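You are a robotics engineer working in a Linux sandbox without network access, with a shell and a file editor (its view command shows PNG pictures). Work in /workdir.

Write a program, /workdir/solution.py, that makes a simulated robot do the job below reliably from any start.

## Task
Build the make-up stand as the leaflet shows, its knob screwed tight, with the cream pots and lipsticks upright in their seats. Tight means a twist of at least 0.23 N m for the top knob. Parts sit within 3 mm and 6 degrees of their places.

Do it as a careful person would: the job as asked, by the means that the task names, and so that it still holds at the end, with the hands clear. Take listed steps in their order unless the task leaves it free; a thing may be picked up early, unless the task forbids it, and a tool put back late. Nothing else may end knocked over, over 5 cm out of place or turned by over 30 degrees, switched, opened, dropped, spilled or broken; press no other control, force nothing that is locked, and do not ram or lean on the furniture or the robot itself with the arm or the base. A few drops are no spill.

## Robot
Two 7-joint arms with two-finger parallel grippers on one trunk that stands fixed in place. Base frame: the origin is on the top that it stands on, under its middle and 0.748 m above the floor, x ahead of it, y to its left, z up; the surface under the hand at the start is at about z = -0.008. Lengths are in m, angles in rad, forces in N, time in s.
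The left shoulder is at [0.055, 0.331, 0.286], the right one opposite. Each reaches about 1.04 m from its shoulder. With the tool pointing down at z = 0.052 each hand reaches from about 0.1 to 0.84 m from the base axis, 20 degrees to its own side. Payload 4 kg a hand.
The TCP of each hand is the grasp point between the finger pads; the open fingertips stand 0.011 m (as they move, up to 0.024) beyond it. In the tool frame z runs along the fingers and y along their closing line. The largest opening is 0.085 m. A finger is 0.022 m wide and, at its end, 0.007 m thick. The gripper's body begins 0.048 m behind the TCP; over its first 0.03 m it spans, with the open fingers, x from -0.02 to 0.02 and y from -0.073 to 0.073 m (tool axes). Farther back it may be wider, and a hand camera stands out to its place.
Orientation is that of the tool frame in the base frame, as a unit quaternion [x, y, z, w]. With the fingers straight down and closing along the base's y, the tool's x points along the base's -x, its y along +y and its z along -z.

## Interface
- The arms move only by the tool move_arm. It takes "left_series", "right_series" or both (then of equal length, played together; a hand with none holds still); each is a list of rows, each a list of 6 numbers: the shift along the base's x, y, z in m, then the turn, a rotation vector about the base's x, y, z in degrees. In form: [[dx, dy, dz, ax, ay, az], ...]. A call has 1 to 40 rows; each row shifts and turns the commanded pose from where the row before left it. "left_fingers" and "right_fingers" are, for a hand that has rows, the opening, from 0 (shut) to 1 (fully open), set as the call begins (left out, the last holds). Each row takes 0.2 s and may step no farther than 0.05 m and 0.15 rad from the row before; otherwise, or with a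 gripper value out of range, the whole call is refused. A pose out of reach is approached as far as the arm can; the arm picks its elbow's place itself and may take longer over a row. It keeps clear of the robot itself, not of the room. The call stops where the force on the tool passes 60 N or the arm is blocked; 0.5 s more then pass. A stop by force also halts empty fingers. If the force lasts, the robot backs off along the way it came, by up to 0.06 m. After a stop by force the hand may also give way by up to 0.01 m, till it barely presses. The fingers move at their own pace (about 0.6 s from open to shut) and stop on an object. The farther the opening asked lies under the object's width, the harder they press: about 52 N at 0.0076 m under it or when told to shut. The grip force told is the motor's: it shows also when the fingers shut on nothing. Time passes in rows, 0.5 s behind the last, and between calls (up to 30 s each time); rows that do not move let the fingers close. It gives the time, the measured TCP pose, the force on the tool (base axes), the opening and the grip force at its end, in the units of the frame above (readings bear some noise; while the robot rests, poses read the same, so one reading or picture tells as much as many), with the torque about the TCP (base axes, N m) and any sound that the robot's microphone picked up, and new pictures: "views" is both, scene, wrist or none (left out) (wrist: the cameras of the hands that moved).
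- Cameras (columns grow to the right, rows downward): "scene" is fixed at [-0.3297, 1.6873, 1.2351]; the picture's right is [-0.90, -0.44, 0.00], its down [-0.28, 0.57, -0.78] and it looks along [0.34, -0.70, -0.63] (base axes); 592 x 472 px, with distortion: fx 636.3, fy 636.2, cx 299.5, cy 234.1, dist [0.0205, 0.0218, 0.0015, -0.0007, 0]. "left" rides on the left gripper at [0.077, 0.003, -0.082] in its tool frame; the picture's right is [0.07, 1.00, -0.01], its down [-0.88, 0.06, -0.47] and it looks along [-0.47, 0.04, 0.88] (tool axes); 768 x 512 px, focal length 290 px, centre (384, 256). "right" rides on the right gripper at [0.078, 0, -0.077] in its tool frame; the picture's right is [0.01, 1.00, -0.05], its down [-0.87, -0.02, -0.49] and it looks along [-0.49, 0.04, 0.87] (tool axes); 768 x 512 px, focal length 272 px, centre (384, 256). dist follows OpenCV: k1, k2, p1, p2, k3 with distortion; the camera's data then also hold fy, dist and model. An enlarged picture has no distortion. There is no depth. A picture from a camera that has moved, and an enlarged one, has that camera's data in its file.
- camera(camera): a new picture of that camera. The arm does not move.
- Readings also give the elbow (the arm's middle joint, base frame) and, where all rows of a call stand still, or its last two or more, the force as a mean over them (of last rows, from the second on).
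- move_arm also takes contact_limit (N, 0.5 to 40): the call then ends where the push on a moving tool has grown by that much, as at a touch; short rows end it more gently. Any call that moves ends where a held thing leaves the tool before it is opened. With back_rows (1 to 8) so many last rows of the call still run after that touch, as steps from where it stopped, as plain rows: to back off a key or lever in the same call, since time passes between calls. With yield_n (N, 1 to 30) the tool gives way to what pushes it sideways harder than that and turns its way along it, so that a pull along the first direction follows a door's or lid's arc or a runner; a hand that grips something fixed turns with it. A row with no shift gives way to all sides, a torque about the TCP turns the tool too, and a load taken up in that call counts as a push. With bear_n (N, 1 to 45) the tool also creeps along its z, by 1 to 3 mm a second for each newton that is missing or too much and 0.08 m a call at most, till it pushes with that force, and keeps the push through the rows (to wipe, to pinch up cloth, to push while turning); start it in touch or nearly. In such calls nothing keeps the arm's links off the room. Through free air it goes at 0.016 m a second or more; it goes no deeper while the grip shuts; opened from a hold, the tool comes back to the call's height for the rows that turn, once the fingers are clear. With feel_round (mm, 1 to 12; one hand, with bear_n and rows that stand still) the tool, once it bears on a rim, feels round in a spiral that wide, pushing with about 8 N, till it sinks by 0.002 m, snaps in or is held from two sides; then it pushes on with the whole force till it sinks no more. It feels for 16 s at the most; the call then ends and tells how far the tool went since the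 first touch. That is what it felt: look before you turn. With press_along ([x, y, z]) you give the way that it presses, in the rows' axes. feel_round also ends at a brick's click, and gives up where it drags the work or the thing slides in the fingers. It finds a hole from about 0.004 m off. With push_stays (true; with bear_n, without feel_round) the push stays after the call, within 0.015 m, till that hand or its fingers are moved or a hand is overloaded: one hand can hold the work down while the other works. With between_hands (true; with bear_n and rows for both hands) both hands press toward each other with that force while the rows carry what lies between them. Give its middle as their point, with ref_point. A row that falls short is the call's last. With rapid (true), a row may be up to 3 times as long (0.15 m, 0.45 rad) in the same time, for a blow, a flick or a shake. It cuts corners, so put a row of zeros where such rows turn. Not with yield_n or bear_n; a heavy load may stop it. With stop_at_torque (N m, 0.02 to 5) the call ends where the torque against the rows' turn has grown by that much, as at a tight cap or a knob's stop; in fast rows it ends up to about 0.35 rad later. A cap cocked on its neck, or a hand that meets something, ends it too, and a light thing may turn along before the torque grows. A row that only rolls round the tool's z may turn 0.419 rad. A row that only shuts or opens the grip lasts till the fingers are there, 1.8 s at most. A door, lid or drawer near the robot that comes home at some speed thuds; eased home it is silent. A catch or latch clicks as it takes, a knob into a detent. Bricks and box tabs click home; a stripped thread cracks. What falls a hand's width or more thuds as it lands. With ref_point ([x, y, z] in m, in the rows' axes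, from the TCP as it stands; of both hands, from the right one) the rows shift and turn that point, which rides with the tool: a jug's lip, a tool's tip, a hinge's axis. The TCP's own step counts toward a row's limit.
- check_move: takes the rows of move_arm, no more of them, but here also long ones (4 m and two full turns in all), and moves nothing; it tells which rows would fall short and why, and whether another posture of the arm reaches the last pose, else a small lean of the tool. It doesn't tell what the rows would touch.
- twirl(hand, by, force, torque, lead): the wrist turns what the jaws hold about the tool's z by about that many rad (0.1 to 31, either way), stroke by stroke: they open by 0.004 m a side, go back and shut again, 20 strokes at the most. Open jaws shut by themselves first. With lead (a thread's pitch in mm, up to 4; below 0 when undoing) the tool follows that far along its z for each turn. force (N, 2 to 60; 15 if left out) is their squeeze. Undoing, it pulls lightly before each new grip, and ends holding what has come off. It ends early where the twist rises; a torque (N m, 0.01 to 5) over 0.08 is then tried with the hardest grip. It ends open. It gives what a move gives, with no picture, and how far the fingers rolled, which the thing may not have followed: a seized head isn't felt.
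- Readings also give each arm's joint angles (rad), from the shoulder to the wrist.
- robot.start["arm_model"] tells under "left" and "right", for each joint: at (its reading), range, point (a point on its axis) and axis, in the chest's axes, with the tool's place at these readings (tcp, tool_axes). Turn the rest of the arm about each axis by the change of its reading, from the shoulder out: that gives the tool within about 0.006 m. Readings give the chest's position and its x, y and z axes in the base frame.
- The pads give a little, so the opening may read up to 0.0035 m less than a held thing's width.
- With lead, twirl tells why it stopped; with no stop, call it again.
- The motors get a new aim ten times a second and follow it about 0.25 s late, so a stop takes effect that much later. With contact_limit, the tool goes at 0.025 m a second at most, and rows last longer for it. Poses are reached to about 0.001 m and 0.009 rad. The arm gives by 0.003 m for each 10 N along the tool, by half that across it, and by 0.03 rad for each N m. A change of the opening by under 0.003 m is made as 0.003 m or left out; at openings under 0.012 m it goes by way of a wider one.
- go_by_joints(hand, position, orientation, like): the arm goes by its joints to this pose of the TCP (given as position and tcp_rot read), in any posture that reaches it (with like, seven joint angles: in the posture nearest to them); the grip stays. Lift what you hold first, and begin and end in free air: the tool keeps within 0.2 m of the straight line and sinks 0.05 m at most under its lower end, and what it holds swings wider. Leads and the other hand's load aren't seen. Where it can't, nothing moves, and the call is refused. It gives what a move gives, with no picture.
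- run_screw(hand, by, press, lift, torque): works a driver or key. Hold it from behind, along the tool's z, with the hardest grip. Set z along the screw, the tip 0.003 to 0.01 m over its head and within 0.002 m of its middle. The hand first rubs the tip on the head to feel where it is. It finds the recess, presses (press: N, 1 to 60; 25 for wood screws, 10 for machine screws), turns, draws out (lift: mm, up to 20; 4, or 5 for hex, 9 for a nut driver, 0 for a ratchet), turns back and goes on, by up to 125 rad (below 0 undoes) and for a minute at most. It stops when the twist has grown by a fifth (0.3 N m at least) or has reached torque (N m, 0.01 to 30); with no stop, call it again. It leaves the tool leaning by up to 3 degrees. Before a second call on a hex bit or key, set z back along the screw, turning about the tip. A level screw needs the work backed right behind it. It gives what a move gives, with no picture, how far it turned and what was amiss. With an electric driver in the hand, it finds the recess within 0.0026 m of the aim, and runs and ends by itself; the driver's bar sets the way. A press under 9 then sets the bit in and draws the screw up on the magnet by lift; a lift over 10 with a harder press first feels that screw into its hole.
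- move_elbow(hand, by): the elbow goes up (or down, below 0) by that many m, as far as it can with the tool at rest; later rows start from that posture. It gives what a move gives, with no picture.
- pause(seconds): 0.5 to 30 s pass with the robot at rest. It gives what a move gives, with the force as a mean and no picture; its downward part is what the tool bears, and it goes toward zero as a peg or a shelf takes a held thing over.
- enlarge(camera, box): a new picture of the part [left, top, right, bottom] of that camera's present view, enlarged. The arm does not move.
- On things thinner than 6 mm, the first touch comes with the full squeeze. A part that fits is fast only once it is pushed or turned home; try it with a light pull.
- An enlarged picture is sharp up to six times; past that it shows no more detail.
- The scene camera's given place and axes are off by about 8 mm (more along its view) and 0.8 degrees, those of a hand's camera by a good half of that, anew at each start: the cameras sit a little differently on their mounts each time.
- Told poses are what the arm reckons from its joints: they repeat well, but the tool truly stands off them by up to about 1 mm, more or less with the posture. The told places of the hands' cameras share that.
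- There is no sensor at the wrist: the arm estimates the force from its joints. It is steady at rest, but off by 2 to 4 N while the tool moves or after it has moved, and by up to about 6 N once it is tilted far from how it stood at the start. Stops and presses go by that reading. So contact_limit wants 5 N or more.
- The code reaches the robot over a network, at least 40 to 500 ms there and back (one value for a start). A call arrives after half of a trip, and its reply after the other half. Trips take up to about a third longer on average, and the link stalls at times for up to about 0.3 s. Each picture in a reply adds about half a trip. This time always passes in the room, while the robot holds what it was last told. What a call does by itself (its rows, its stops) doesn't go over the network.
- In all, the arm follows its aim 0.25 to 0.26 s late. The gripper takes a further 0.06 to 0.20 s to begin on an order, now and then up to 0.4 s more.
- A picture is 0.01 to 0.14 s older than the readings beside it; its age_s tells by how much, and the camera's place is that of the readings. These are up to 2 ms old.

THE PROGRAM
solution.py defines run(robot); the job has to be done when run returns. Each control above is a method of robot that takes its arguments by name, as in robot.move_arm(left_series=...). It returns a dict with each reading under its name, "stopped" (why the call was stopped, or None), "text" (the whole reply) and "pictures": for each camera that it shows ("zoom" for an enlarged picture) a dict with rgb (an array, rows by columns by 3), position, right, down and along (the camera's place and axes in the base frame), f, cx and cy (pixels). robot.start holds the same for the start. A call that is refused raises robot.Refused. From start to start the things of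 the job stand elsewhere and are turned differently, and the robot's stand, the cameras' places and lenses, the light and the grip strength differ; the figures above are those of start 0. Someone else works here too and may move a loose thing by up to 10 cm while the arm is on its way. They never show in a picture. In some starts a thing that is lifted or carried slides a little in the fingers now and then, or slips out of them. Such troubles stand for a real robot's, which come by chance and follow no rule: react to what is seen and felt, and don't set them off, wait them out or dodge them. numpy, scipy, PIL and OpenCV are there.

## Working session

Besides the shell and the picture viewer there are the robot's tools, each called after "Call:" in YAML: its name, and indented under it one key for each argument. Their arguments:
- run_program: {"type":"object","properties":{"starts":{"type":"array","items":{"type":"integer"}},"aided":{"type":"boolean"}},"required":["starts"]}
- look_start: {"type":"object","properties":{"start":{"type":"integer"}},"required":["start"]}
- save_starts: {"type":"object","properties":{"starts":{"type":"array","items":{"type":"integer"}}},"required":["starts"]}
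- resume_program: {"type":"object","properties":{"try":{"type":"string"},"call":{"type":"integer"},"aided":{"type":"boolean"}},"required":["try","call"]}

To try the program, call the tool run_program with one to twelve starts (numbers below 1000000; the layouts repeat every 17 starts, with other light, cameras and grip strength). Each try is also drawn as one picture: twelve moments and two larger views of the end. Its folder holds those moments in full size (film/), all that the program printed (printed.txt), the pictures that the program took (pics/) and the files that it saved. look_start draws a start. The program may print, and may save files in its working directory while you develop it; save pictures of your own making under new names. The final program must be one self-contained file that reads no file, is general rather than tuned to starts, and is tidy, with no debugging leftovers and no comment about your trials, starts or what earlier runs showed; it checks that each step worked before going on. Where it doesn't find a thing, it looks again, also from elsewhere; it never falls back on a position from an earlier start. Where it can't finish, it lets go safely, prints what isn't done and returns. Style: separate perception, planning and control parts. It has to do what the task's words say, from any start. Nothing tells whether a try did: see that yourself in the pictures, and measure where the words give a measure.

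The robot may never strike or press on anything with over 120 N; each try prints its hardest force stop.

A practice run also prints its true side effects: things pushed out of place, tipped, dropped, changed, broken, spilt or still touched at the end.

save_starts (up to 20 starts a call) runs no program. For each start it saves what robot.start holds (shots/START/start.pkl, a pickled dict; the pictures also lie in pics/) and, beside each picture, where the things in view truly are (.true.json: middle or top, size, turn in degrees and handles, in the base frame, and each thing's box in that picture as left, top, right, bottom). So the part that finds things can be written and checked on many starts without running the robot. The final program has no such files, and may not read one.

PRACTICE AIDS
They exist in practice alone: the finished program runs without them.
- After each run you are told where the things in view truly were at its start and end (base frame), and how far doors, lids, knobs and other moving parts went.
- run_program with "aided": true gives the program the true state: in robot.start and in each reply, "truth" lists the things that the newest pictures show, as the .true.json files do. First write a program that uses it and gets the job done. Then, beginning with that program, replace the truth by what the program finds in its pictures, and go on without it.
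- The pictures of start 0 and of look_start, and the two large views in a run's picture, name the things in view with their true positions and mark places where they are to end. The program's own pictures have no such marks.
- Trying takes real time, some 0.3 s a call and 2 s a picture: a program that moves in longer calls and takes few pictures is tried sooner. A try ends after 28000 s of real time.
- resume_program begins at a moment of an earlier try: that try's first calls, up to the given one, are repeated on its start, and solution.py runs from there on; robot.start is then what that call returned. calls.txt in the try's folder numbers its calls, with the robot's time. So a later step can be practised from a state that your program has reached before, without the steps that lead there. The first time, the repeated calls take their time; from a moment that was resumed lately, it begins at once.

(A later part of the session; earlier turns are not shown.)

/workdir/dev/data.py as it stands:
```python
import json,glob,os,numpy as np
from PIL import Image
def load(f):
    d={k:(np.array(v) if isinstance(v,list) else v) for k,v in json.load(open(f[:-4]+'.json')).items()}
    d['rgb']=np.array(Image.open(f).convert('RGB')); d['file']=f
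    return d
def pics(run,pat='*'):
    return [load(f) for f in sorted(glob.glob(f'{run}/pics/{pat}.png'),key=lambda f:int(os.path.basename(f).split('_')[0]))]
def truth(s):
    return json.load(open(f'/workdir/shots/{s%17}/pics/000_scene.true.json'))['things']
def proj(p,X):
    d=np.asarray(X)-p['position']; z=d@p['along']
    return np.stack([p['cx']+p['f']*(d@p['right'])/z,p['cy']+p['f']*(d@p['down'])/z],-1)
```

```bash
cd /workdir && cat src/j_scout.py src/k_handler.py
```

```text
# =====================================================================================
# Control: getting about and looking
# =====================================================================================

class Scout:
    """Moves the arms through free room, and keeps the scene up to date with what their cameras show."""

    def __init__(self, robot):
        self.arms = [Arm(robot, "left"), Arm(robot, "right")]
        self.planner = Planner(self.arms)
        self.scene = None
        self.overviews = []  # (arm, view) since the present search began
        self.free = [point + 0.16 * heading(turn) for arm in self.arms for turn in np.arange(12) * 30 * DEG
                     for point in (arm.kinematics.shoulder, arm.pose[:3, 3])]

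    def go(self, options, opening=None, make_way=True):
        """Takes the first of the options to which a route is free, and returns it."""
        for option in options[:12]:
            arm, other = option.arm, self.planner.other(option.arm)
            if make_way:
                self.rest(other)
            balls = arm.balls() if opening is None else np.vstack([arm.balls(), hand_balls(opening)])
            reach = self.planner.reach(arm, self.planner.space(self.scene), balls, other.joints)
            route = reach.route(arm.joints, option.joints, self.planner.detours(arm, option.joints))
            if route:
                arm.travel(route, option.tool)
                if opening is not None and abs(arm.width - opening) > 3 * MM:
                    arm.open_to(opening)
                return option
            note("no route", arm.name, arm.joints, option.joints)  #dev
        raise NoRoute("no arm can get to where it is needed")

    def rest(self, arm):
        if np.abs(arm.joints - arm.rest).max() > 0.1:
            self.go([Option(0, arm, arm.kinematics.forward(arm.rest[None])[0][0], arm.rest)], make_way=False)
            arm.rest = arm.joints

    def shift(self, arm, shifts):
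        """Moves the tool by the first of the shifts that is free, and tells whether there was one."""
        reach = self.planner.reach(arm, self.planner.space(self.scene), arm.balls(), self.planner.other(arm).joints)
        for shift in shifts:
            if reach.straight(arm.joints, shift, 0.01) is not None:
                arm.move(shifted(arm.pose, shift))
                return True
        return False

    def explore(self):
        """Maps the table, calibrates both cameras and finds all parts."""
        middle = np.mean([arm.pose[:3, 3] for arm in self.arms], axis=0)
        for arm in self.arms:
            arm.rise_to(0.44, LOOKING_WIDTH)
        self.overviews = [(arm, view) for arm in self.arms for view in arm.overview()]
        self._rebuild_scene(1.0, -0.005)
        discs, done = {}, 0
        while True:
            for _, view in self.overviews[done:]:
                discs.update({disc.kind: (disc, scale) for disc, scale in discs_in(view, self.scene.room.level)
                              if view.enlarged or disc.kind not in discs})
            done = len(self.overviews)
            note("discs", [(kind, disc.pose[:3, 3], scale) for kind, (disc, scale) in discs.items()])  #dev
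            if len(discs) == len(DISC_RADII) or not self._look_down([middle], 0.7):
                break
        for disc, _ in discs.values():
            self.scene.take_in(disc)
        tiers = [disc for disc in self.scene.loose if "tier" in disc.kind]
        if not tiers:
            raise Trouble("the tiers are nowhere to be seen")
        calibration = Calibration(np.median([scale for _, scale in discs.values()]))
        for arm in sorted(self.arms, key=lambda arm: -effort(arm.joints, arm.rest)):
            self._calibrate(arm, tiers, calibration)
        self._rebuild_scene(calibration.scale, calibration.level)
        self.search([middle], afresh=False)
        self.look_round(self.scene.loose)

    def _rebuild_scene(self, scale, level):
        """Begins the scene anew from the overviews, with the cameras as they are known now."""
        room = Room(level, self.free)
        for arm in self.arms:
            views = [view for owner, view in self.overviews if owner is arm]
            arm.palette = Palette(list(zip(views[::2], views[1::2])), level)
            for view in views:
                view.camera, view.masks = view.told @ arm.correction, arm.palette.masks(view)
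                room.carve(view)
        for start, _, radius in self.planner.trunk:
            room.explain(Solid(radius, 0, 0, pose(start)).corners)
        self.scene = Scene(room, scale)
        self._choose_rests()

    def _choose_rests(self):
        space = self.planner.space(self.scene)
        for arm in self.arms:
            arm.rest = next((option.joints for option in self.planner.rests(arm, space)), arm.rest)

    def _look_down(self, interest, radius):
        """Takes an overview from a new spot near those of interest, and tells whether there was one."""
        for options in self.planner.overviews(self.scene, interest, [view.eye[:2] for _, view in self.overviews], radius):
            try:
                arm = self.go(options[:3], LOOKING_WIDTH).arm
            except NoRoute:
                continue
            for view in arm.overview():
                self.scene.room.carve(view)
                self.overviews.append((arm, view))
            return True
        return False

    def look_round(self, things):
        """Makes sure how much room there is next to the things."""
        self.overviews = []
        while self._look_down(list(self.scene.room.vantage_points(things)), 0.06):
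            pass

    def _calibrate(self, arm, tiers, calibration):
        """Looks at a tier from several sides to learn how the camera sits on the hand."""
        space = self.planner.space(self.scene)
        tier, options = max(((tier, self.planner.looks(space, tier.middle, (-30, 0, 35), (0.19, 0.32), [arm])) for tier in tiers),
                            key=lambda choice: len(choice[1]))
        options = [options[index] for index in
                   calibration.most_telling([option.tool @ arm.mount for option in options], tier.middle, 7)]
        calibration.begin(arm.name, tier)

        def took_in(view):
            view.camera = view.told @ arm.correction
            expected = Thing(tier.kind, kit_shapes(calibration.scale)[tier.kind], calibration.targets[arm.name])
            starts = [each.at(raised(each.pose, up * MM)) for each in turned(expected, (-2, 0, 2)) for up in range(-14, 15, 7)]
            fit = Fit(expected, [view], [0.01] * 3 + [0.03] * 3, start=slide(starts, view, (), 0.018).pose)
            shot("cal", view, expected, fit)  #dev
            if fit.quality > 0.7:
                calibration.add(arm.name, view, fit.pose)
                for each in self.arms:
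                    each.correction = calibration.corrections.get(each.name, each.correction)
            return fit.quality > 0.7

        doubtful = []
        for option in sorted(options, key=lambda option: option.joints[6] * -np.sign(arm.joints[6])):
            with contextlib.suppress(NoRoute):
                self.go([option], LOOKING_WIDTH)
                view = arm.look(tier.at(calibration.targets[arm.name]).corners, 0.02)
                doubtful += [] if took_in(view) else [view]
        for view in doubtful:
            took_in(view)
        good = sum(sighting[0] == arm.name for sighting in calibration.sightings)
        note("calibrated", arm.name, good, calibration.misses, calibration.scale, calibration.level, difference(arm.correction, pose()) * 1e3)  #dev
        if good < 5 or calibration.misses[arm.name] > 2.5:
            raise Trouble(f"the views of the {arm.name} camera do not agree")

    def search(self, near, afresh=True):
        """Finds the parts that are missing from the scene, looking near the given points first."""
        scene = self.scene
        if afresh:
            self.overviews = []
        survey = Survey(scene.shapes, scene.room.level, scene.missing(), scene.loose + scene.built())
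        while True:
            for _, view in self.overviews[len(survey.views):]:
                survey.add(view)
            aside, hints, lacking = survey.open_questions()
            hints = [hint for hint in hints if norm(np.array(near) - hint).min() < 0.6]
            note("search", len(survey.views), dict(lacking), len(aside), len(hints))  #dev
            if not (self._look_down(aside, 0.1) or self._look_down(hints, 0.1) or (lacking and self._look_down(near, 0.65))):
                break
        for thing in survey.parts(0.52):
            scene.take_in(thing)
            note("found", thing.kind, thing.middle, "yaw %.0f tilt %.1f" % (yaw_of(thing.pose) / DEG, tilt_of(thing.pose) / DEG), [round(q, 2) for q, t in survey.sightings if t is thing])  #dev
        self.overviews = []

    def find_stand(self):
        """Finds from above where the stand is and how it is turned."""
        scene = self.scene
        anchor = scene.anchors(scene.knob_place)[0]
        for distance in (0.3, 0.16):
            top = apply(scene.stand, UP * STUD_TOP * scene.unit)
            options = self.planner.looks(self.planner.space(scene), top, [0], [distance], self.arms)
            arm = self.go(options, LOOKING_WIDTH).arm
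            part, others = scene.part_at(anchor), scene.built(but=anchor)
            view = arm.wide_view()
            if is_gone(part, view, others):
                shifts = np.mgrid[-0.1:0.1:6j, -0.1:0.1:6j, :1].reshape(3, -1).T
                moved = slide([part.at(shifted(part.pose, shift)) for shift in shifts], view, others, 0.02)
                scene.stand = moved.pose @ inverse(anchor.frame)
        if not scene.sight_stand(anchor, anchor, arm.look(scene.bare_corners(anchor)), range(-45, 45, 3)):
            raise Trouble("the stand is not to be seen")


# =====================================================================================
# Control: picking up, putting down and screwing
# =====================================================================================

class Handler(Scout):
    """Handles parts, guided by the camera of the hand that does it."""

    # Where to try next if a part does not go in: mm across and along the fingers' closing line.
    NUDGES = [(0, 0), (0, 0), (1, 0), (-1, 0), (0, 0.8), (0, -0.8), (2, 0), (-2, 0),
              (1.2, 0.8), (-1.2, -0.8), (1.2, -0.8), (-1.2, 0.8)]
    TIGHT = 0.42  # N m; well above what is asked, as the reading is rough
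    STROKE, PITCH = 4.8, 1.25  # of the wrist in rad, of the knob's thread in mm

    def _hover(self, options, height, opening=None, make_way=True):
        """Goes to a height above the first of the options that can be reached, and returns its tool pose."""
        tools = [raised(option.tool, height) for option in options[:12]]
        above = [option._replace(tool=tool, joints=option.arm.kinematics.follow([option.joints], tool[None], 6)[0][0])
                 for option, tool in zip(options, tools)]
        return raised(self.go(above, opening, make_way).tool, -height)

    def _check_neighbours(self, arm, point):
        """Makes sure that the loose parts round a point are where they were."""
        view, scene = arm.wide_view(), self.scene
        gone = [thing for thing in scene.loose if norm(thing.middle - point) < 0.25 and is_gone(thing, view, scene.near(thing))]
        if gone:
            shot("gone", view, gone[0])  #dev
            scene.lose(gone)
            raise Trouble(f"a {gone[0].kind} is no longer where it was")

    def _views_of(self, arm, thing):
        """A close view of a thing below the hand, and before that one from aside if it may sit askew."""
        views, above = [], arm.pose
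        if may_sit_askew(thing) and self.shift(arm, [above[:3, 1] * side + UP * up for up in (0, 0.05) for side in (0.06, -0.06)]):
            views.append(arm.look(thing.corners))
            arm.move(above)
        return views + [arm.look(thing.corners)]

    def _refind(self, thing, views, first):
        found = refound(self.scene.settled(thing) if first else thing, views, self.scene.near(thing), first)
        if not found:
            self.scene.lose([thing])
            raise Trouble(f"the {thing.kind} is no longer where it was")
        thing.pose = found.pose

    def pick(self, transfer):
        _, arm, thing, hold, grasp, joints = transfer
        note("PICK", arm.name, thing.kind, thing.middle, "cost %.1f lean %.0f" % (transfer.cost, 180 - tilt_of(grasp) / DEG))  #dev
        self._hover([Option(0, arm, thing.pose @ grasp, joints)], HOVER, hold.opening)
        self._check_neighbours(arm, thing.middle)
        self._refind(thing, self._views_of(arm, thing), first=True)
        arm.move(raised(thing.pose @ grasp, hold.depth + 0.01))
        self._refind(thing, [arm.look(thing.corners)], first=False)
        arm.move(raised(thing.pose @ grasp, hold.depth + 0.003))
        if arm.feel(thing.pose @ grasp) > 3 * MM:
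            raise Trouble(f"the fingers met something on their way to the {thing.kind}")
        load = thing.at(inverse(arm.pose) @ thing.pose)
        if not (arm.grip_gently if thing.kind == "pot" else arm.grip)(hold.width):
            arm.open_to(hold.opening)
            raise Trouble(f"the fingers did not get hold of the {thing.kind}")
        self.scene.lose([thing])
        arm.load, arm.hold = load, hold
        arm.move(raised(arm.pose, 0.012), raised(arm.pose, 0.04))
        self._check_load(arm)

    def _check_load(self, arm):
        """Looks how the load sits in the fingers."""
        held = arm.held
        view = arm.look(held.corners, of_load=True)
        fit = gripped(held, view, self.scene.near(held), arm.pose)
        if fit.quality > 0.3:
            arm.load = held.at(inverse(arm.pose) @ fit.pose)

    def _carry(self, arm, goal, symmetry, height):
        """Takes the load to a height above a goal, and returns the like turn in which it arrives."""
        tools = goal @ like_turns(symmetry) @ inverse(arm.load.pose)
        options = self.planner.options(arm, self.planner.space(self.scene), tools, hand_balls(arm.hold.opening), height, -3 * MM)
        return inverse(goal) @ self._hover(by_cost(options), height) @ arm.load.pose

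    @staticmethod
    def _lower(arm, goal, entry):
        """Takes the load down to a goal, by feel from where it may meet something."""
        tool = goal @ inverse(arm.load.pose)
        if arm.pose[2, 3] > tool[2, 3] + entry + 0.015:
            arm.move(raised(tool, entry + 0.012))
        arm.move(raised(tool, entry + 0.004))
        arm.feel(raised(tool, -MM))

    @staticmethod
    def release(arm):
        """Lets go of the load, lifts the fingers clear of it, and returns it."""
        thing, arm.load = arm.held, None
        arm.open_to(arm.hold.opening)
        arm.rise_to(arm.pose[2, 3] + arm.hold.depth + 0.02)
        return thing

    def set_down(self, arm, goal):
        """Stands the load on the table."""
        note("SET DOWN", arm.name, arm.load.kind, goal[:3, 3])  #dev
        goal = goal @ self._carry(arm, goal, arm.load.shape.symmetry, HOVER)
        self._check_load(arm)
        self._lower(arm, goal, 0.01)
        self._check_load(arm)
        if arm.held.corners[:, 2].min() > goal[2, 3] + 4 * MM:
            raise Trouble(f"something is in the way where the {arm.load.kind} was to stand")
        self.scene.take_in(self.release(arm))

    def _sight_stand(self, arm, place):
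        """Finds the stand anew with the loaded hand above a place. A tier in the hand has to be held aside for that."""
        scene, above = self.scene, arm.pose
        anchors = [scene.part_at(anchor) for anchor in scene.anchors(place)]
        if "tier" in place.kind:
            marks = [anchors[0].corners[::9], apply(scene.stand, np.outer(np.linspace(110, STUD_TOP, 9), UP) * scene.unit)]
            shifts = [heading(turn * DEG) * way for turn in range(0, 360, 30) for way in (0.1, 0.14, 0.18)]
            self.shift(arm, sorted(shifts, key=lambda shift: 3 * norm(shift) - sum(
                in_sight(points, arm.outlook(shifted(above, shift))).mean() for points in marks)))
            if place.kind == "large tier":
                self._check_neighbours(arm, scene.stand[:3, 3])
        for anchor in scene.anchors(place):
            if not scene.sight_stand(anchor, place, arm.look(scene.bare_corners(anchor))):
                raise Trouble(f"the {anchor.kind} is not where it was")
        if arm.pose is not above:
            arm.move(above)

    def insert(self, arm, place):
        """Puts the load into its place on the stand."""
        scene = self.scene
        note("INSERT", arm.name, place.kind, scene.places.index(place))  #dev
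        turn = self._carry(arm, scene.goal(place), arm.load.shape.symmetry, place.entry + 0.03)
        self._sight_stand(arm, place)
        self._check_load(arm)
        goal, closing, entry = scene.goal(place) @ turn, arm.pose[:3, 1], place.entry
        for across, along in self.NUDGES:
            self._lower(arm, shifted(goal, (across * np.cross(closing, UP) + along * closing) * MM), entry)
            self._check_load(arm)
            entry = arm.held.pose[2, 3] - goal[2, 3]
            note("DOWN", place.kind, across, along, "off", (difference(arm.held.pose, goal) / np.repeat([MM, DEG], 3)).round(1))  #dev
            if entry < 2.5 * MM:
                break
            arm.rise_to(arm.pose[2, 3] + 0.008)
            self._check_load(arm)
        else:
            raise Trouble(f"the {place.kind} does not go into its place")
        part = self.release(arm).at(goal)
        others = scene.near(part)
        scene.filled.append(place)
        found = as_left(part, self._views_of(arm, part), others)
        note("LEFT", place.kind, "off", (difference((found or part).pose, goal) / np.repeat([MM, DEG], 3)).round(1))  #dev
        if not found or (gap(found.pose, goal) > [3 * MM, 6 * DEG]).any():
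            scene.filled.remove(place)
            if not found:
                raise Dropped(f"the {place.kind} did not stay in its place")
            scene.take_in(found)
            raise Trouble(f"the {place.kind} does not sit well")

    def _straddle(self, option):
        """Puts the fingers loosely round a long divider, which keeps the stand from turning."""
        scene, arm = self.scene, option.arm
        tier = scene.steps[1][0]
        tool = inverse(scene.stand) @ option.tool
        self.go([option._replace(tool=option.tool @ pose(-STRADDLING_WAY * UP))], STRADDLING_WIDTH)
        if not scene.sight_stand(tier, Place("hand", tool), arm.look(scene.bare_corners(tier))):
            raise Trouble("the large tier is not where it was")
        arm.move(scene.stand @ tool @ pose(-STRADDLING_WAY * UP))
        arm.way_out = arm.pose
        if arm.feel(scene.stand @ tool) > 5 * MM:
            raise Trouble("the fingers met something on their way to hold the stand")
        arm.open_to(7.5 * MM)

    def tighten(self, place):
        """Screws the knob down with one hand while the other holds the stand."""
        scene, plan = self.scene, self.planner.screwing(self.scene)
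        if not plan:
            raise NoRoute("the hands have no room to screw the knob down")
        holding, turning = plan
        arm, hold = turning.arm, holds(scene.part_at(place), scene.unit)[0]
        note("TIGHTEN", arm.name, holding.cost, turning.cost)  #dev
        self._straddle(holding)
        self._hover([turning], HOVER, hold.opening, make_way=False)
        axes, free_twists = turning.tool[:3, :3], []
        grip_height = hold.grasps[hold.costs.argmin()][2, 3]
        knob = self._sight_knob(arm, place)
        arm.move(pose(knob + UP * (grip_height + hold.depth + 0.005), axes))
        for _ in range(14):
            arm.roll(arm.room_to_roll() - self.STROKE - 0.5, 0.4)
            if arm.feel(pose(knob + UP * grip_height, tool_axes(yaw_of(arm.pose)))) > 3 * MM or not arm.grip(hold.width):
                raise Trouble("the fingers did not get hold of the knob")
            sink = min(self.STROKE / (2 * math.pi) * self.PITCH * scene.unit, max(knob[2] - scene.part_at(place).pose[2, 3], 0))
            arm.roll(self.STROKE, 0.12, sink, stop_at_torque=0.3)
            free_twists += [] if arm.stopped else [arm.twist]
            tight = arm.stopped and arm.inch_round(np.median(free_twists or [0]) + self.TIGHT)
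            arm.open_to(hold.opening)
            if tight:
                arm.rise_to(arm.pose[2, 3] + HOVER)
                if self._sight_knob(arm, place)[2] > scene.part_at(place).pose[2, 3] + 3 * MM:
                    raise Trouble("the knob binds before it is down")
                return
            knob = knob - UP * sink
        raise Trouble("the knob does not get tight")

    def _sight_knob(self, arm, place):
        """Where the knob is on its thread."""
        scene, tier = self.scene, self.scene.anchors(place)[0]
        if not scene.sight_stand(tier, place, arm.look(scene.bare_corners(tier)), range(-12, 7, 3)):
            raise Trouble("the small tier is not where it was")
        seated, others = scene.part_at(place), scene.built(but=place)
        view = arm.look(seated.corners, 0.02)
        start = slide([seated.at(raised(seated.pose, up)) for up in np.arange(0, place.proud + 2 * MM, MM)], view, others, 0.5 * MM)
        fit = Fit(start, [view], [0.0005, 0.0005, 0.002, 0.003, 0.003, 0.003], others, 2 * MM, spacing=fine_spacing(start))
        shot("knob", view, seated, fit, others)  #dev
        if not bears_out(fit, seated, view, others, 0.35):
            scene.filled.remove(place)
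            raise Dropped("the knob has come off")
        return fit.pose[:3, 3]

    def back_off(self, arm):
        """Takes an arm out of whatever it was doing."""
        if arm.way_out is not None:
            way_out, arm.way_out = arm.way_out, None
            arm.open_to(STRADDLING_WIDTH)
            arm.move(way_out)
        elif not arm.load and arm.squeeze > 0.5:
            arm.open_to(arm.width + 0.0125)
```

```bash
cd /workdir && cat src/l_job.py dev/hooks.py dev/x_job.py dev/build.py dev/ed.py; ls dev; ls
```

```text
# =====================================================================================
# The job
# =====================================================================================

class Job:
    """Works through the leaflet. What comes next follows from the scene, so any step can be tried again."""

    MOST_TROUBLES = 30

    def __init__(self, robot):
        self.handler = Handler(robot)
        self.planner = self.handler.planner
        self.explored = self.sited = self.tight = self.finished = False

    @property
    def scene(self):
        return self.handler.scene

    def run(self):
        troubles = 0
        while not self.finished and troubles < self.MOST_TROUBLES:
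            try:
                self._advance()
            except Trouble as trouble:
                troubles += 1
                print(f"Trying again: {trouble}.")
                note("TROUBLE", trouble); keep("trouble%d" % troubles, self.handler)  #dev
                if isinstance(trouble, Dropped):
                    self.scene.lose(list(self.scene.loose))
                    self.scene.stand_sure = False
        if not self.finished:
            self._give_up()

    def _advance(self):
        handler, scene = self.handler, self.scene
        for arm in handler.arms:
            handler.back_off(arm)
        loaded = next((arm for arm in handler.arms if arm.load), None)
        if not self.explored:
            handler.explore()
            self.explored = True
            keep("scene", handler)  #dev
        elif loaded:
            self._put_away(loaded)
        elif scene.filled and not scene.stand_sure:
            handler.find_stand()
        elif scene.missing():
            handler.search(scene.last_seen)
            if scene.missing():
                raise Trouble(f"a {next(iter(scene.missing()))} is nowhere to be seen")
        elif len(scene.filled) < 2 and self._prepare_site():
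            return
        elif scene.knob_place in scene.filled and not self.tight:
            handler.tighten(scene.knob_place)
            self.tight, scene.stand_sure = True, False
        elif scene.open_places():
            self._fill(scene.open_places())
        else:
            for arm in handler.arms:
                handler.rest(arm)
            self.finished = True

    def _prepare_site(self):
        """Does the next thing that is needed for the foot to stand ready and clear, and tells whether there was one."""
        scene = self.scene
        if not self.sited:
            scene.stand, self.sited = self.planner.site(scene, scene.stock("foot")[0]), True
            note("SITE", scene.stand[:3, 3], yaw_of(scene.stand))  #dev
        clutter = [thing for thing in self.planner.in_the_way(scene, scene.stand) if thing in scene.loose]
        if clutter:
            self._set_aside(clutter)
        elif not scene.filled:
            foot = scene.stock("foot")[0]
            if foot.pose is not scene.stand:
                self.sited = False
                self._move(self.planner.transfers(scene, [foot], [scene.stand], HOVER)[0][0], scene.stand)
            scene.lose(scene.stock("foot"))
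            scene.filled.append(scene.places[0])
            self.sited = True
        else:
            return False
        return True

    def _move(self, transfer, goal):
        if transfer is NO_TRANSFER:
            raise NoRoute("no hand can move the part")
        self.handler.pick(transfer)
        self.handler.set_down(transfer.arm, goal)

    def _set_aside(self, things, places=()):
        """Moves one of the things to a free spot, from which it can be taken to one of the places."""
        move = self.planner.staging(self.scene, things, places)
        if not move:
            self.handler.look_round(things)
            raise NoRoute(f"no hand has room to move the {things[0].kind}")
        self._move(*move)

    def _fill(self, places):
        pairs = self.planner.pairings(self.scene, places)
        if pairs:
            transfer, place = pairs[0]
            self.handler.pick(transfer)
            self.handler.insert(transfer.arm, place)
        else:
            self._set_aside(self.scene.stock(places[0].kind), places)

    def _put_away(self, arm):
        """Frees a hand of a part that could not be built in."""
        spots = self.planner.free_spots(self.scene, arm.load.shape.radius, arm.pose[:3, 3])
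        for spot, yaw in itertools.product(spots, range(0, 180, 45)):
            with contextlib.suppress(NoRoute):
                return self.handler.set_down(arm, upright(*spot, yaw * DEG))
        raise NoRoute(f"there is no room to put the {arm.load.kind} down")

    def _give_up(self):
        for arm in self.handler.arms:
            with contextlib.suppress(Trouble):
                self.handler.back_off(arm)
                if arm.load:
                    arm.feel(raised(arm.pose, self.scene.room.level - arm.held.corners[:, 2].min()))
                    self.handler.release(arm)
        for arm in self.handler.arms:
            with contextlib.suppress(Trouble):
                self.handler.rest(arm)
        undone = Counter(place.kind for place in self.scene.places if place not in self.scene.filled)
        print("Not done:", ", ".join([f"{count} x {kind}" for kind, count in undone.items()] + ["tightening the knob"] * (not self.tight)))


def run(robot):
    Job(robot).run()

import time as _time, pickle as _pickle, os as _os
np.set_printoptions(precision=3, suppress=True, linewidth=220)
_LOG = open('log.txt', 'w'); _S = dict(t=0, n=0, calls=0)
def note(*a): print('%6.1f %5.1f' % (_S['t'], _time.process_time()), *a, file=_LOG, flush=True)
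def trace(arm, r):
    _S['t'] = r['time_s']; h = arm.name
    extra = [l for l in r['text'].split('\n') if 'heard' in l or 'reach' in l]
    aim = _S.get('aim' + h); e = (arm.pose[:3, 3] - aim) * 1e3 if aim is not None else np.zeros(3)
    if r['stopped']: _S['aim' + h] = arm.pose[:3, 3].copy()
    note('   .', h[0], (arm.pose[:3, 3] * 1e3).round(1), 'e', e.round(1), 'F', r[h + '_wrist_force'], 'w %.1f g %.1f Mz %.2f' % (arm.width * 1e3, arm.squeeze, arm.twist), (r['stopped'] or '')[:75], *extra)
_order0 = Arm._order
def _order(self, control, **k):
    h = self.name; aim = _S.get('aim' + h, self.pose[:3, 3])
    _S['aim' + h] = np.array(k['position']) if 'position' in k else aim + np.sum(k[h + '_series'], 0)[:3]
    return _order0(self, control, **k)
Arm._order = _order
def shot(tag, view, thing, fit=None, others=(), taken=True):
    tag += '' if taken else '_no'; _S['n'] += 1; _os.makedirs('o', exist_ok=True); im = view.rgb.copy()
    for t, col in ((thing, (255, 0, 0)), (thing.at(fit.pose) if fit else None, (0, 255, 0))):
        if t is None: continue
        for p in view.project(apply(t.pose, Edges(t, view, others).local)):
            cv2.circle(im, tuple(int(round(x * 16)) for x in p), 20, col, -1, cv2.LINE_AA, 4)
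    if taken: cv2.imwrite('o/%03d_%s.jpg' % (_S['n'], tag), im[..., ::-1])
    _pickle.dump(dict(told=view.told, camera=view.camera, f=view.focal, thing=(thing.kind, thing.pose), fit=fit and fit.pose, others=[(t.kind, t.pose) for t in others],
                      screens=[(t.kind, t.pose, t.shape.solids[3].frame[1, 3] if t.kind == 'hand' else 0) for t in view.screens]), open('o/%03d.pkl' % _S['n'], 'wb'))
    if fit:
        d = np.r_[(thing.at(fit.pose).middle - thing.middle) * 1e3, difference(fit.pose, thing.pose)[3:] / DEG]
        note('FIT %03d' % _S['n'], tag, thing.kind, 'q %.2f w %.2f n %d' % (fit.quality, fit.weakest, fit.count), d.round(1))
def keep(name, scout):
    sc = scout.scene
    if not sc: return
    _pickle.dump(dict(tops=sc.room.tops, border=sc.room.border, level=sc.room.level, scale=sc.unit / MM, stand=sc.stand,
                      loose=[(t.kind, t.pose) for t in sc.loose], racks=[t.pose for t in sc.racks], filled=[sc.places.index(p) for p in sc.filled],
                      arms={a.name: dict(joints=a.joints, rest=a.rest, correction=a.correction, mount=a.mount, palette=vars(a.palette)) for a in scout.arms}), open(name + '.pkl', 'wb'))
def run(robot):
    Job.MOST_TROUBLES=6
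    j=Job(robot)
    try: j.run()
    finally: keep('end',j.handler); print('t %.0f cpu %.0f'%(_S['t'],_time.process_time()))
import glob,sys,re
src=''.join(open(f).read() for f in sorted(glob.glob('/workdir/src/*.py'))).rstrip('\n')+'\n'
if 'final' in sys.argv:
    src=''.join(l for l in src.splitlines(True) if not l.rstrip().endswith('#dev'))
else:
    src+=open('/workdir/dev/hooks.py').read()+''.join(open(f).read() for f in sys.argv[1:])
compile(src,'solution.py','exec'); open('/workdir/solution.py','w').write(src); print(src.count('\n'),'lines')
def sub(p,*pairs):
    p='/workdir/src/'+p.replace('.py','')+'.py' if '/' not in p else p
    s=open(p).read()
    for a,b in pairs:
        if isinstance(a,tuple): i=s.index(a[0]); a=s[i:s.index(a[1],i)] if a[1] else s[i:]
        assert a in s,(p,a); s=s.replace(a,b)
    open(p,'w').write(s)
build.py
cal12.pkl
data.py
dims.py
ed.py
hooks.py
lg.py
lib.py
mont.py
replay.py
showfit.py
slides.py
sm.py
svcal0.pkl
svcal1.pkl
svcal2.pkl
svcal3.pkl
svcal4.pkl
svcal5.pkl
svcal6.pkl
svcal7.pkl
svcal8.pkl
t_cal.py
t_col.py
t_det.py
t_diff.py
t_dims.py
t_dims2.py
t_div.py
t_fit.py
t_hand.py
t_hand2.py
t_kin.py
t_mask.py
t_pot.py
t_pot2.py
t_site.py
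t_survey.py
t_why.py
x_base.py
x_close.py
x_explore.py
x_grip.py
x_hand.py
x_job.py
x_manip.py
x_manip2.py
x_manip3.py
x_manip4.py
x_survey.py
dev
pics
runs
shots
solution.py
src
start0
```

```bash
cd /workdir && cat dev/replay.py dev/lg.py dev/sm.py dev/t_why.py dev/slides.py dev/t_div.py; ls runs | tail -30; du -sh runs; df -h /workdir | tail -1; ls runs/024_start211 | head -30
```

```text
import json
from t_mask import *
class FakeRobot:
    def __init__(s,n): s.start=pickle.load(open('/workdir/shots/%d/start.pkl'%(n%17),'rb'))
def load_scout(run,name='scene'):
    d=pickle.load(open(f'{run}/{name}.pkl','rb')); s=Scout(FakeRobot(int(run.split('start')[1])))
    room=Room(d['level'],s.free); room.tops,room.border=d['tops'],d['border']; sc=s.scene=Scene(room,d['scale'])
    sc.loose=[Thing(k,sc.shapes[k],p) for k,p in d['loose']]; sc.racks=[Thing('rack',sc.shapes['rack'],p) for p in d['racks']]
    sc.filled=[sc.places[i] for i in d['filled']]; sc.stand=d['stand']
    for a in s.arms:
        vars(a).update(d['arms'][a.name]); p=Palette.__new__(Palette); p.cast=np.zeros((3,2)); vars(p).update(a.palette); a.palette=p
    return s
def overviews(run,s,first=0,last=9999):
    fs=[f for f in sorted(glob.glob(run+'/pics/*.png'),key=lambda f:int(os.path.basename(f).split('_')[0])) if first<int(os.path.basename(f).split('_')[0])<last]; out=[]
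    for f,g in zip(fs,fs[1:]):
        if 'zoom' not in f and 'scene' not in f and 'zoom' in g:
            a=s.arms['right' in f]; p,z=load(f),load(g)
            if abs(z['f']/p['f']-768/436)>.02: continue
            a.pose=told_camera(p)@inverse(a.mount); a.width=.014
            for x in (p,z): v=a._view(x); v.file=x['file']; out.append(v)
    return out
def plot(s,things=None):
    sp=s.planner.space(s.scene); H=sp.maps[...,0]*1e-4-s.scene.room.level
    return cv2.applyColorMap(np.uint8(np.sqrt(np.clip(H/.4,0,1))*255),cv2.COLORMAP_TURBO)[::-1,::-1,::-1][70:680,80:1000].copy()
def load_shot(run,n,name='end'):
    s=load_scout(run,name); d=pickle.load(open(f'{run}/o/{n:03d}.pkl','rb')); K=s.scene.shapes
    for j in glob.glob(run+'/pics/*.json'):
        q=json.load(open(j))
        if 'position' in q and norm(np.array(q['position'])-d['told'][:3,3])<2e-4 and abs(q.get('f',d['f'])-d['f'])<.2: break
    v=View(load(j[:-4]+'png')); v.camera=d['camera']
    a=min(s.arms,key=lambda a:np.abs(d['told']@a.correction-d['camera']).max()); v.masks=a.palette.masks(v)
    v.screens=[Thing(k,hand_shape(round(2*(-y-.0035),5),MM) if k=='hand' else K[k],p) for k,p,y in d['screens']]
    F=sorted(glob.glob(run+'/pics/*.png'),key=lambda f:int(os.path.basename(f).split('_')[0])); w=v.before=View(load(F[F.index(j[:-4]+'png')-1]),a.correction)
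    w.masks=a.palette.masks(w); w.screens=[t.at(w.told@inverse(v.told)@t.pose) for t in v.screens]
    return s,v,Thing(d['thing'][0],K[d['thing'][0]],d['thing'][1]),[Thing(k,K[k],p) for k,p in d['others']],d['fit']
if __name__=='__main__':
    run=sys.argv[1]; s=load_scout(run); V=overviews(run,s); kind=sys.argv[2]
    S=Survey(s.scene.shapes,s.scene.room.level,Counter({kind:9}),[])
    for v in V: S.add(v)
    for q,t in sorted(S.sightings,key=lambda x:tuple(x[1].middle.round(2))): print('%.2f'%q,t.middle,round(tilt_of(t.pose),1))
    print('single',[t.middle for t in S.single])
    mont([x for v in V[1::2][:6] for x in (v.rgb,paint(v.masks))],4,scale=.55)
import sys,re
run,a,b=sys.argv[1],float(sys.argv[2]),float(sys.argv[3]); full=len(sys.argv)>4
run=run if '_' in run else '%s_start%s'%tuple(run.split(':'))
for l in open('/workdir/runs/%s/log.txt'%run):
    try: t=float(l[:6])
    except: continue
    if a<=t<=b and '_no' not in l and (full or '    . ' not in l):
        x=re.sub(' +',' ',l[12:].strip()).replace('[ ','[').replace(' ]',']').replace(', ',' ')
        if not (full and 'e' in sys.argv[4]): x=re.sub(r' e \[.*?\]','',x); x=re.sub(r' Mz \S+','',x)
        print(l[:6].strip(),re.sub(r'stopped.*?hand\): ','!',x)[:125])
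import sys,re,glob
for run in [r for a in sys.argv[1:] for r in sorted(glob.glob('/workdir/runs/'+(a if '_' in a else a+'_*')))]:
    L=open(run+'/log.txt').read().split('\n'); print('==',run.split('/')[-1]); out=[]
    for i,l in enumerate(L):
        t=l[:6].strip(); x=re.sub(' +',' ',l[12:].strip()); num=lambda:[float(v) for v in re.search(r'\[(.*?)\]',x).group(1).split()]
        show=x.startswith(('TROUBLE','SET DOWN','no route','TIGHT')) or 'heard' in x or 'blocked' in x or 'passed' in x
        if x.startswith('DOWN'): show=num()[2]>=2.5 or ' 0 0 off' not in x
        if x.startswith('LEFT'): v=num(); show=max(map(abs,v[:3]))>1.8 or max(map(abs,v[3:]))>2.5
        if x.startswith('FIT') and '_no' not in x:
            q=float(re.search(r'q (\S+)',x).group(1)); show=q<.55 or ' slid ' in x or (' cal ' not in x and max(map(abs,num()[:3]))>2.5)
        if show: print('  ',t,x[:130])
from replay import *
def why(s):
    sc=s.scene; P=s.planner; places=sc.open_places(); kind=places[0].kind
    f=lambda t,fr,rise:' '.join(''.join('#' if c<np.inf else '.' for h in holds(t,sc.unit) for c in P.grips(a,sp,h,fr,t.shape.symmetry,rise)[1].min(1)) for a in s.arms)
    cl=lambda t,fr:(sp.hand_clearance((fr@like_turns(t.shape.symmetry)@h.grasps[:,None]).reshape(-1,4,4),hand_balls(h.opening)).reshape(len(h.grasps),-1).max(1)*1e3).round(0)
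    for t in sc.stock(kind):
        sp=P.space(sc,but=t); h=holds(t,sc.unit)[0]; print('  pick',t.middle,'%.0f'%(tilt_of(t.pose)/DEG),f(t,t.pose,HOVER),cl(t,t.pose))
    for p in places: print('  put ',sc.part_at(p).middle[:2],f(t,sc.part_at(p).pose,max(p.entry+.03,HOVER)),cl(t,sc.part_at(p).pose))
if __name__=='__main__':
    for a in sys.argv[1:]:
        r,n,k=a.split(':'); print(a); why(load_scout('/workdir/runs/%s_start%s'%(r,n),k if k=='end' else 'trouble'+k))
import sys,re,glob
for run in sorted(glob.glob('/workdir/runs/%s_*'%sys.argv[1])):
    try: L=open(run+'/log.txt').read().split('\n')
    except: continue
    k=9; out=[]; tries={}
    for l in L:
        x=re.sub(' +',' ',l[12:].strip())
        if x.startswith('PICK'): k=0; n=0
        if x.startswith('FIT') and ' held ' in x: k+=1; st=x
        if x.startswith('FIT') and ' slid ' in x and k<=2:
            v=[float(a) for a in re.search(r'\[(.*?)\]',x).group(1).split()]
            if max(map(abs,v[:3]))>1.6 or max(map(abs,v[3:]))>2.5: out.append('   %s %d %s | was %s'%(l[:6],k,x[4:],re.search(r'q \S+ w \S+',st).group(0)))
        if x.startswith('DOWN'): n+=1
        if x.startswith('LEFT') or 'does not go' in x: kd=x.split(' off')[0][5:] if x[0]=='L' else 'X'; tries.setdefault(''.join(w[:2] for w in kd.split()),[]).append(n)
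    print(run[-3:],' '.join('%s:%s'%(k,','.join(map(str,v))) for k,v in tries.items())); print(*out,sep='\n',end='\n' if out else '')
from replay import *
import re
np.set_printoptions(precision=1)
def picks(run,pat='divider'):
    out=[]
    for l in open(run+'/log.txt'):
        if 'PICK' in l: out.append([])
        m=re.search(r'FIT (\d+) (\w+) (.*?) q',l)
        if m and out and pat in m.group(3): out[-1].append((int(m.group(1)),m.group(2)))
    return [o for o in out if len(o)>2]
if __name__=='__main__':
  for n in (200,202,203,204,205,206,207,208,211):
    run='/workdir/runs/024_start%d'%n; tr=[t for t in truth(n) if 'divider' in t['name']]; K=kit_shapes(pickle.load(open(run+'/scene.pkl','rb'))['scale'])
    for o in picks(run):
        r=[]
        for k,_ in o[:2]:
            d=pickle.load(open(f'{run}/o/{k:03d}.pkl','rb')); t=Thing(d['thing'][0],K[d['thing'][0]],d['fit'])
            b=min(tr,key=lambda x:norm(np.array(x['centre'])-t.middle)); r.append((t.middle-b['centre'])@t.pose[:3,:3]*1e3)
        if norm(r[0])<9: print(n,o[0][0],t.kind[0],*r,'%.1f'%(tilt_of(t.pose)/DEG))
021_start6
021_start7
021_start8
022_start10
022_start11
022_start13
022_start14
022_start15
022_start16
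022_start2
022_start3
022_start4
022_start5
022_start6
022_start9
023_start11
023_start2
023_start4
024_start200
024_start201
024_start202
024_start203
024_start204
024_start205
024_start206
024_start207
024_start208
024_start209
024_start210
024_start211
3.2G	runs
/dev/vda        252G  5.3G   76G   7% /
calls.txt
end.pkl
film
film.png
log.txt
o
pics
printed.txt
scene.pkl
solution.py
trouble1.pkl
trouble2.pkl
trouble3.pkl
trouble4.pkl
trouble5.pkl
trouble6.pkl
```

```bash
cd /workdir && cat dev/lib.py dev/t_mask.py | head -60; grep -h "stand foot" runs/024_start*/log.txt | head -0; for r in runs/024_start*; do echo $r $(grep -m3 "stand foot" $r/log.txt 2>/dev/null| sed -E 's/ +/ /g' | cut -d' ' -f4,5,9,11,13- | tr '\n' '|'); done
```

```text
import sys,pickle,time,glob; sys.path.insert(0,'/workdir/dev')
from data import *; from mont import mont
for _f in sorted(glob.glob('/workdir/src/*.py')): exec(compile(open(_f).read(),_f,'exec'))
np.set_printoptions(precision=3,suppress=True,linewidth=200)
def draw(view,things,others=(),im=None,col=(0,255,0),k=1):
    im=cv2.resize(view.rgb,None,fx=k,fy=k,interpolation=cv2.INTER_CUBIC) if im is None else im
    for t in things:
        e=Edges(t,view,[o for o in others if o is not t])
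        for p in view.project(apply(t.pose,e.local)):
            cv2.circle(im,tuple(int(round(x*16)) for x in (p+.5)*k-.5),14,col,-1,cv2.LINE_AA,4)
    return im
SURVEYS={0:'runs/005_start0',**{i:'runs/006_start%d'%i for i in range(1,9)}}
def true_things(s):
    tr=truth(s); sc=np.mean([t['size'][0]/.2 for t in tr if t['name']=='large tier']+[t['size'][2]/.167 for t in tr if t['name']=='stand foot']); K=kit_shapes(sc)
    N={'stand foot':'foot','square sleeve':'sleeve','cream pot':'pot'}
    return sc,tr[0]['foot_top_z'][0],[Thing(N.get(t['name'],t['name']),K[N.get(t['name'],t['name'])],upright(*t['centre'][:2],t['foot_top_z'][0],t['yaw']*DEG)) for t in tr if N.get(t['name'],t['name']) in K]
VERB=[True]
def note(*a):
    if VERB[0]: print(*a)
def trace(*a): pass

def shot(*a): pass
from lib import *
COL=dict(table=(70,70,70),white=(255,255,255),gold=(255,220,0),pink=(255,0,255),teal=(0,220,220),red=(255,0,0))
def paint(M):
    im=np.zeros((*M["red"].shape,3),np.uint8)
    for k,c in COL.items(): im[M[k]>0]=c
    return im
def survey(r):
    out=[]
    for p in pics(r):
        if 'scene' in p['file']: continue
        if 'zoom' not in p['file']: h='left' if 'left' in p['file'] else 'right'
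        v=View(p); v.h=h; v.zoom='zoom' in p['file']; out.append(v)
    return out
if __name__=='__main__':
    ims=[]
    for s,r in SURVEYS.items():
        V=survey(r); P={h:Palette([v for v in V if v.h==h and not v.zoom],-.005) for h in('left','right')}
        print(s,[(p.white,p.table) for p in P.values()])
        v=[v for v in V if v.h=='left' and not v.zoom][2] if s!=6 else [v for v in V if v.h=='right' and not v.zoom][2]
        ims+=[v.rgb,paint(P[v.h].masks(v))]
    mont(ims,4,scale=.62)
runs/024_start200 FIT 015 0.89 0.83 404 [-0.3 0.1 0.2 -0.1 -0.1 0.1]|FIT 019 0.95 0.91 465 [-0. 0.3 -0. -0. -0.1 1.8]|
runs/024_start201
runs/024_start202 FIT 020 0.91 0.85 355 [ -0.5 0.9 0.7 -0.4 -0.3 -32.5]|FIT 025 0.80 0.70 410 [ 0.3 0.3 0.1 0. 0.1 11.7]|FIT 083 0.96 0.92 399 [-0.5 0.2 0.4 -0.1 0.1 16.7]|
runs/024_start203 FIT 025 0.96 0.88 387 [-0.2 -0.2 -0.7 0. 0. 0.3]|FIT 030 0.97 0.93 380 [-0. 0. 0.3 0.1 0.1 2.6]|FIT 101 0.90 0.68 165 [ 1.1 0.1 0. 0. 0. -1.7]|
runs/024_start204 FIT 026 0.91 0.85 378 [-1.1 0.4 -0.6 0. 0. 0.1]|FIT 031 0.92 0.88 360 [-0.2 -0.4 0.3 0. 0. 2.3]|
runs/024_start205 FIT 031 0.93 0.86 400 [-0.3 -0.1 0.3 0. -0.1 -2.7]|FIT 036 0.97 0.96 463 [-0.1 -0.4 0.1 0.1 -0. -0.6]|
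runs/024_start206 FIT 020 0.90 0.83 391 [ 0.6 1.7 -0.6 0.1 -0. -0.1]|FIT 025 0.97 0.96 367 [ 0.1 -0.5 0.6 -0. 0. 1.5]|097 stand w n [ 0.1 -0.1 0. 0. -0. 0.5]|
runs/024_start207 FIT 020 0.92 0.85 428 [ 1.4 0.1 -0.2 0.1 0. -1.2]|FIT 025 0.82 0.70 305 [ 0.1 -0.7 0.3 0.2 -0.1 -2.5]|
runs/024_start208 FIT 015 0.94 0.89 371 [-0.1 0.5 -0.5 0.1 -0.1 -0.3]|FIT 020 0.94 0.87 396 [ 0.2 0.2 -0. -0. 0.1 3.4]|FIT 087 0.80 0.73 156 [ 0.6 -0.7 0. 0. 0. 0.2]|
runs/024_start209 FIT 017 0.87 0.79 379 [ 1.2 -1.1 -0.8 0. -0.1 -32.9]|FIT 022 0.83 0.73 382 [ 0.3 0.1 0.6 0. 0.1 -4. ]|FIT 079 0.80 0.77 354 [-1. -0.1 -0.2 -0.1 -0.2 1.6]|
runs/024_start210
runs/024_start211 FIT 027 0.93 0.88 380 [-0.5 -0.5 -0.6 0. 0.1 -0.4]|FIT 044 0.95 0.92 388 [-0.1 -0.3 0.1 0. -0.1 3.6]|
```

```bash
cd /workdir && python dev/mont.py /tmp/m.png 3 0.6 runs/024_start209/o/017_stand.jpg runs/024_start209/o/022_stand.jpg runs/024_start202/o/020_stand.jpg runs/024_start208/o/015_stand.jpg runs/024_start208/o/020_stand.jpg runs/024_start208/o/087_stand.jpg; cat dev/mont.py
```

```text
import sys
from PIL import Image
def mont(files,cols,out='/tmp/m.png',scale=1.0):
    ims=[Image.open(f).convert('RGB') if isinstance(f,str) else Image.fromarray(f) for f in files]
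    W=max(i.size[0] for i in ims);H=max(i.size[1] for i in ims)
    rows=(len(ims)+cols-1)//cols
    m=Image.new('RGB',(W*cols,H*rows))
    for i,im in enumerate(ims): m.paste(im,((i%cols)*W,(i//cols)*H))
    if scale!=1: m=m.resize((int(m.size[0]*scale),int(m.size[1]*scale)),Image.LANCZOS)
    m.save(out)
if __name__=='__main__':
    mont(sys.argv[4:],int(sys.argv[2]),sys.argv[1],float(sys.argv[3]))
```

View /tmp/m.png

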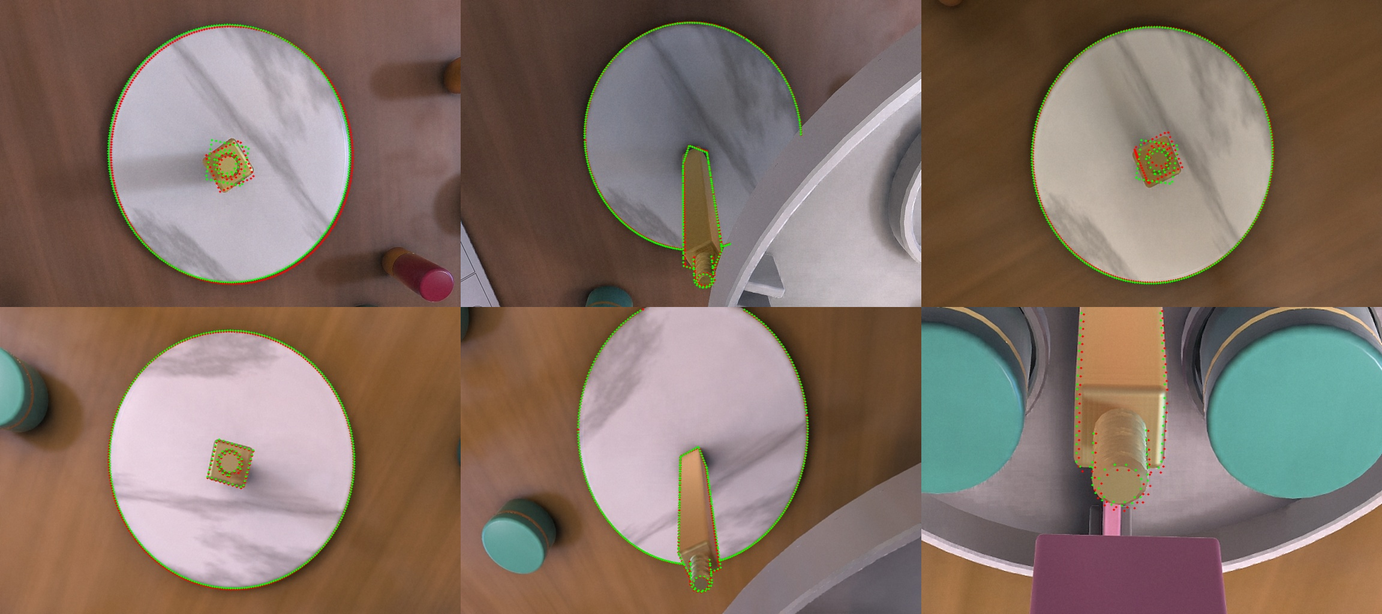

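```bash
cd /workdir && python dev/slides.py 024 | grep -v "^   " ; python dev/lg.py 024:211 470 500 f | head -50
```

```text
200 lati:1 lodi:1
201 
202 X:12 lati:3 lodi:1,1,12,1,7 po:1,1,1,1 sl:4 smti:1 shdi:1,6,1,1 kn:1 li:1,1,1,1
203 lati:1 lodi:1,1,1,1 po:1,1,1,1 sl:1 smti:1 shdi:1,1,1 X:12
204 lati:1 lodi:1,1,2
205 lati:1 lodi:1,1,1,1
206 lati:1 lodi:1,1,1,1 po:1,1,1,1 sl:2 smti:1 shdi:1,1,1
207 lati:1 lodi:1,1,1,2 po:1,1
208 lati:1 lodi:1,1,1,1 po:1,1,1,1 sl:1 smti:1 shdi:1,1,1,2 kn:1 li:1,1,1,1
209 X:12,12,12,12,12
210 
211 lati:1 lodi:1,1,1,1 po:1,1,1
472.1 . l [415.7 137.9 104.7] F [0.2 -0.8 -0.1] w 4.0 g 84.8
473.1 . l [416.6 137.7 98.1] F [-0.9 -0.4 0.5] w 4.0 g 84.2
475.2 . l [415.7 137.5 67.] F [-1.2 -1.5 3.8] w 4.0 g 84.0
475.2 FIT 055 held long divider q 0.94 w 0.94 n 128 [0.6 0.1 0. -0.3 -0.7 0.5]
475.2 DOWN long divider 0 0 off [0.5 -0.6 -0.2 -0.6 -0.7 0.5]
477.3 . l [415.8 137.7 66.1] F [-0.2 -1.2 0.7] w 16.0 g 0.6
478.4 . l [415.7 137.9 105.] F [-1.1 -1.4 0.6] w 16.0 g 0.1
479.9 . l [476.1 141.3 104.3] F [1.2 -1.1 1.0] w 16.0 g 0.1
481.8 . l [414.6 137.5 105.4] F [0.1 -1.6 0.0] w 16.0 g 0.1
481.8 FIT 056 left long divider q 0.88 w 0.74 n 641 [0.2 -0. 0.2 0.3 0.7 0.4]
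481.8 LEFT long divider off [-0.1 0.1 0.2 0.3 0.7 0.4]
481.8 PICK left long divider [0.269 0.222 0.024] cost 0.8 lean 20
485.4 . l [415.1 137.6 145.9] F [-0.6 -1.3 0.4] w 16.0 g 0.1
489.4 . l [275.3 221.8 124.] F [0.7 -0.5 0.7] w 16.0 g 0.1
491.3 . l [285. 162.5 121.6] F [0.3 0.3 1.4] w 16.0 g 0.1
493.0 . l [275.3 222. 123.6] F [0.1 -1.5 0.8] w 16.0 g 0.1
493.0 FIT 057 find long divider q 0.91 w 0.53 n 700 [1. -1.3 -2.6 -1.3 -1. -0.3]
495.2 . l [276.1 221.2 79.6] F [0.8 -1.8 2.0] w 16.0 g 0.0
495.2 FIT 058 find long divider q 0.93 w 0.92 n 295 [-0.7 -0.1 -0. -0.3 -0.1 0.3]
497.2 . l [274. 221.6 72.7] F [-0.1 -1.4 0.8] w 16.0 g 0.0
498.9 . l [275.1 221.1 51.8] F [-0.2 -0.6 1.3] w 16.0 g 0.1
```

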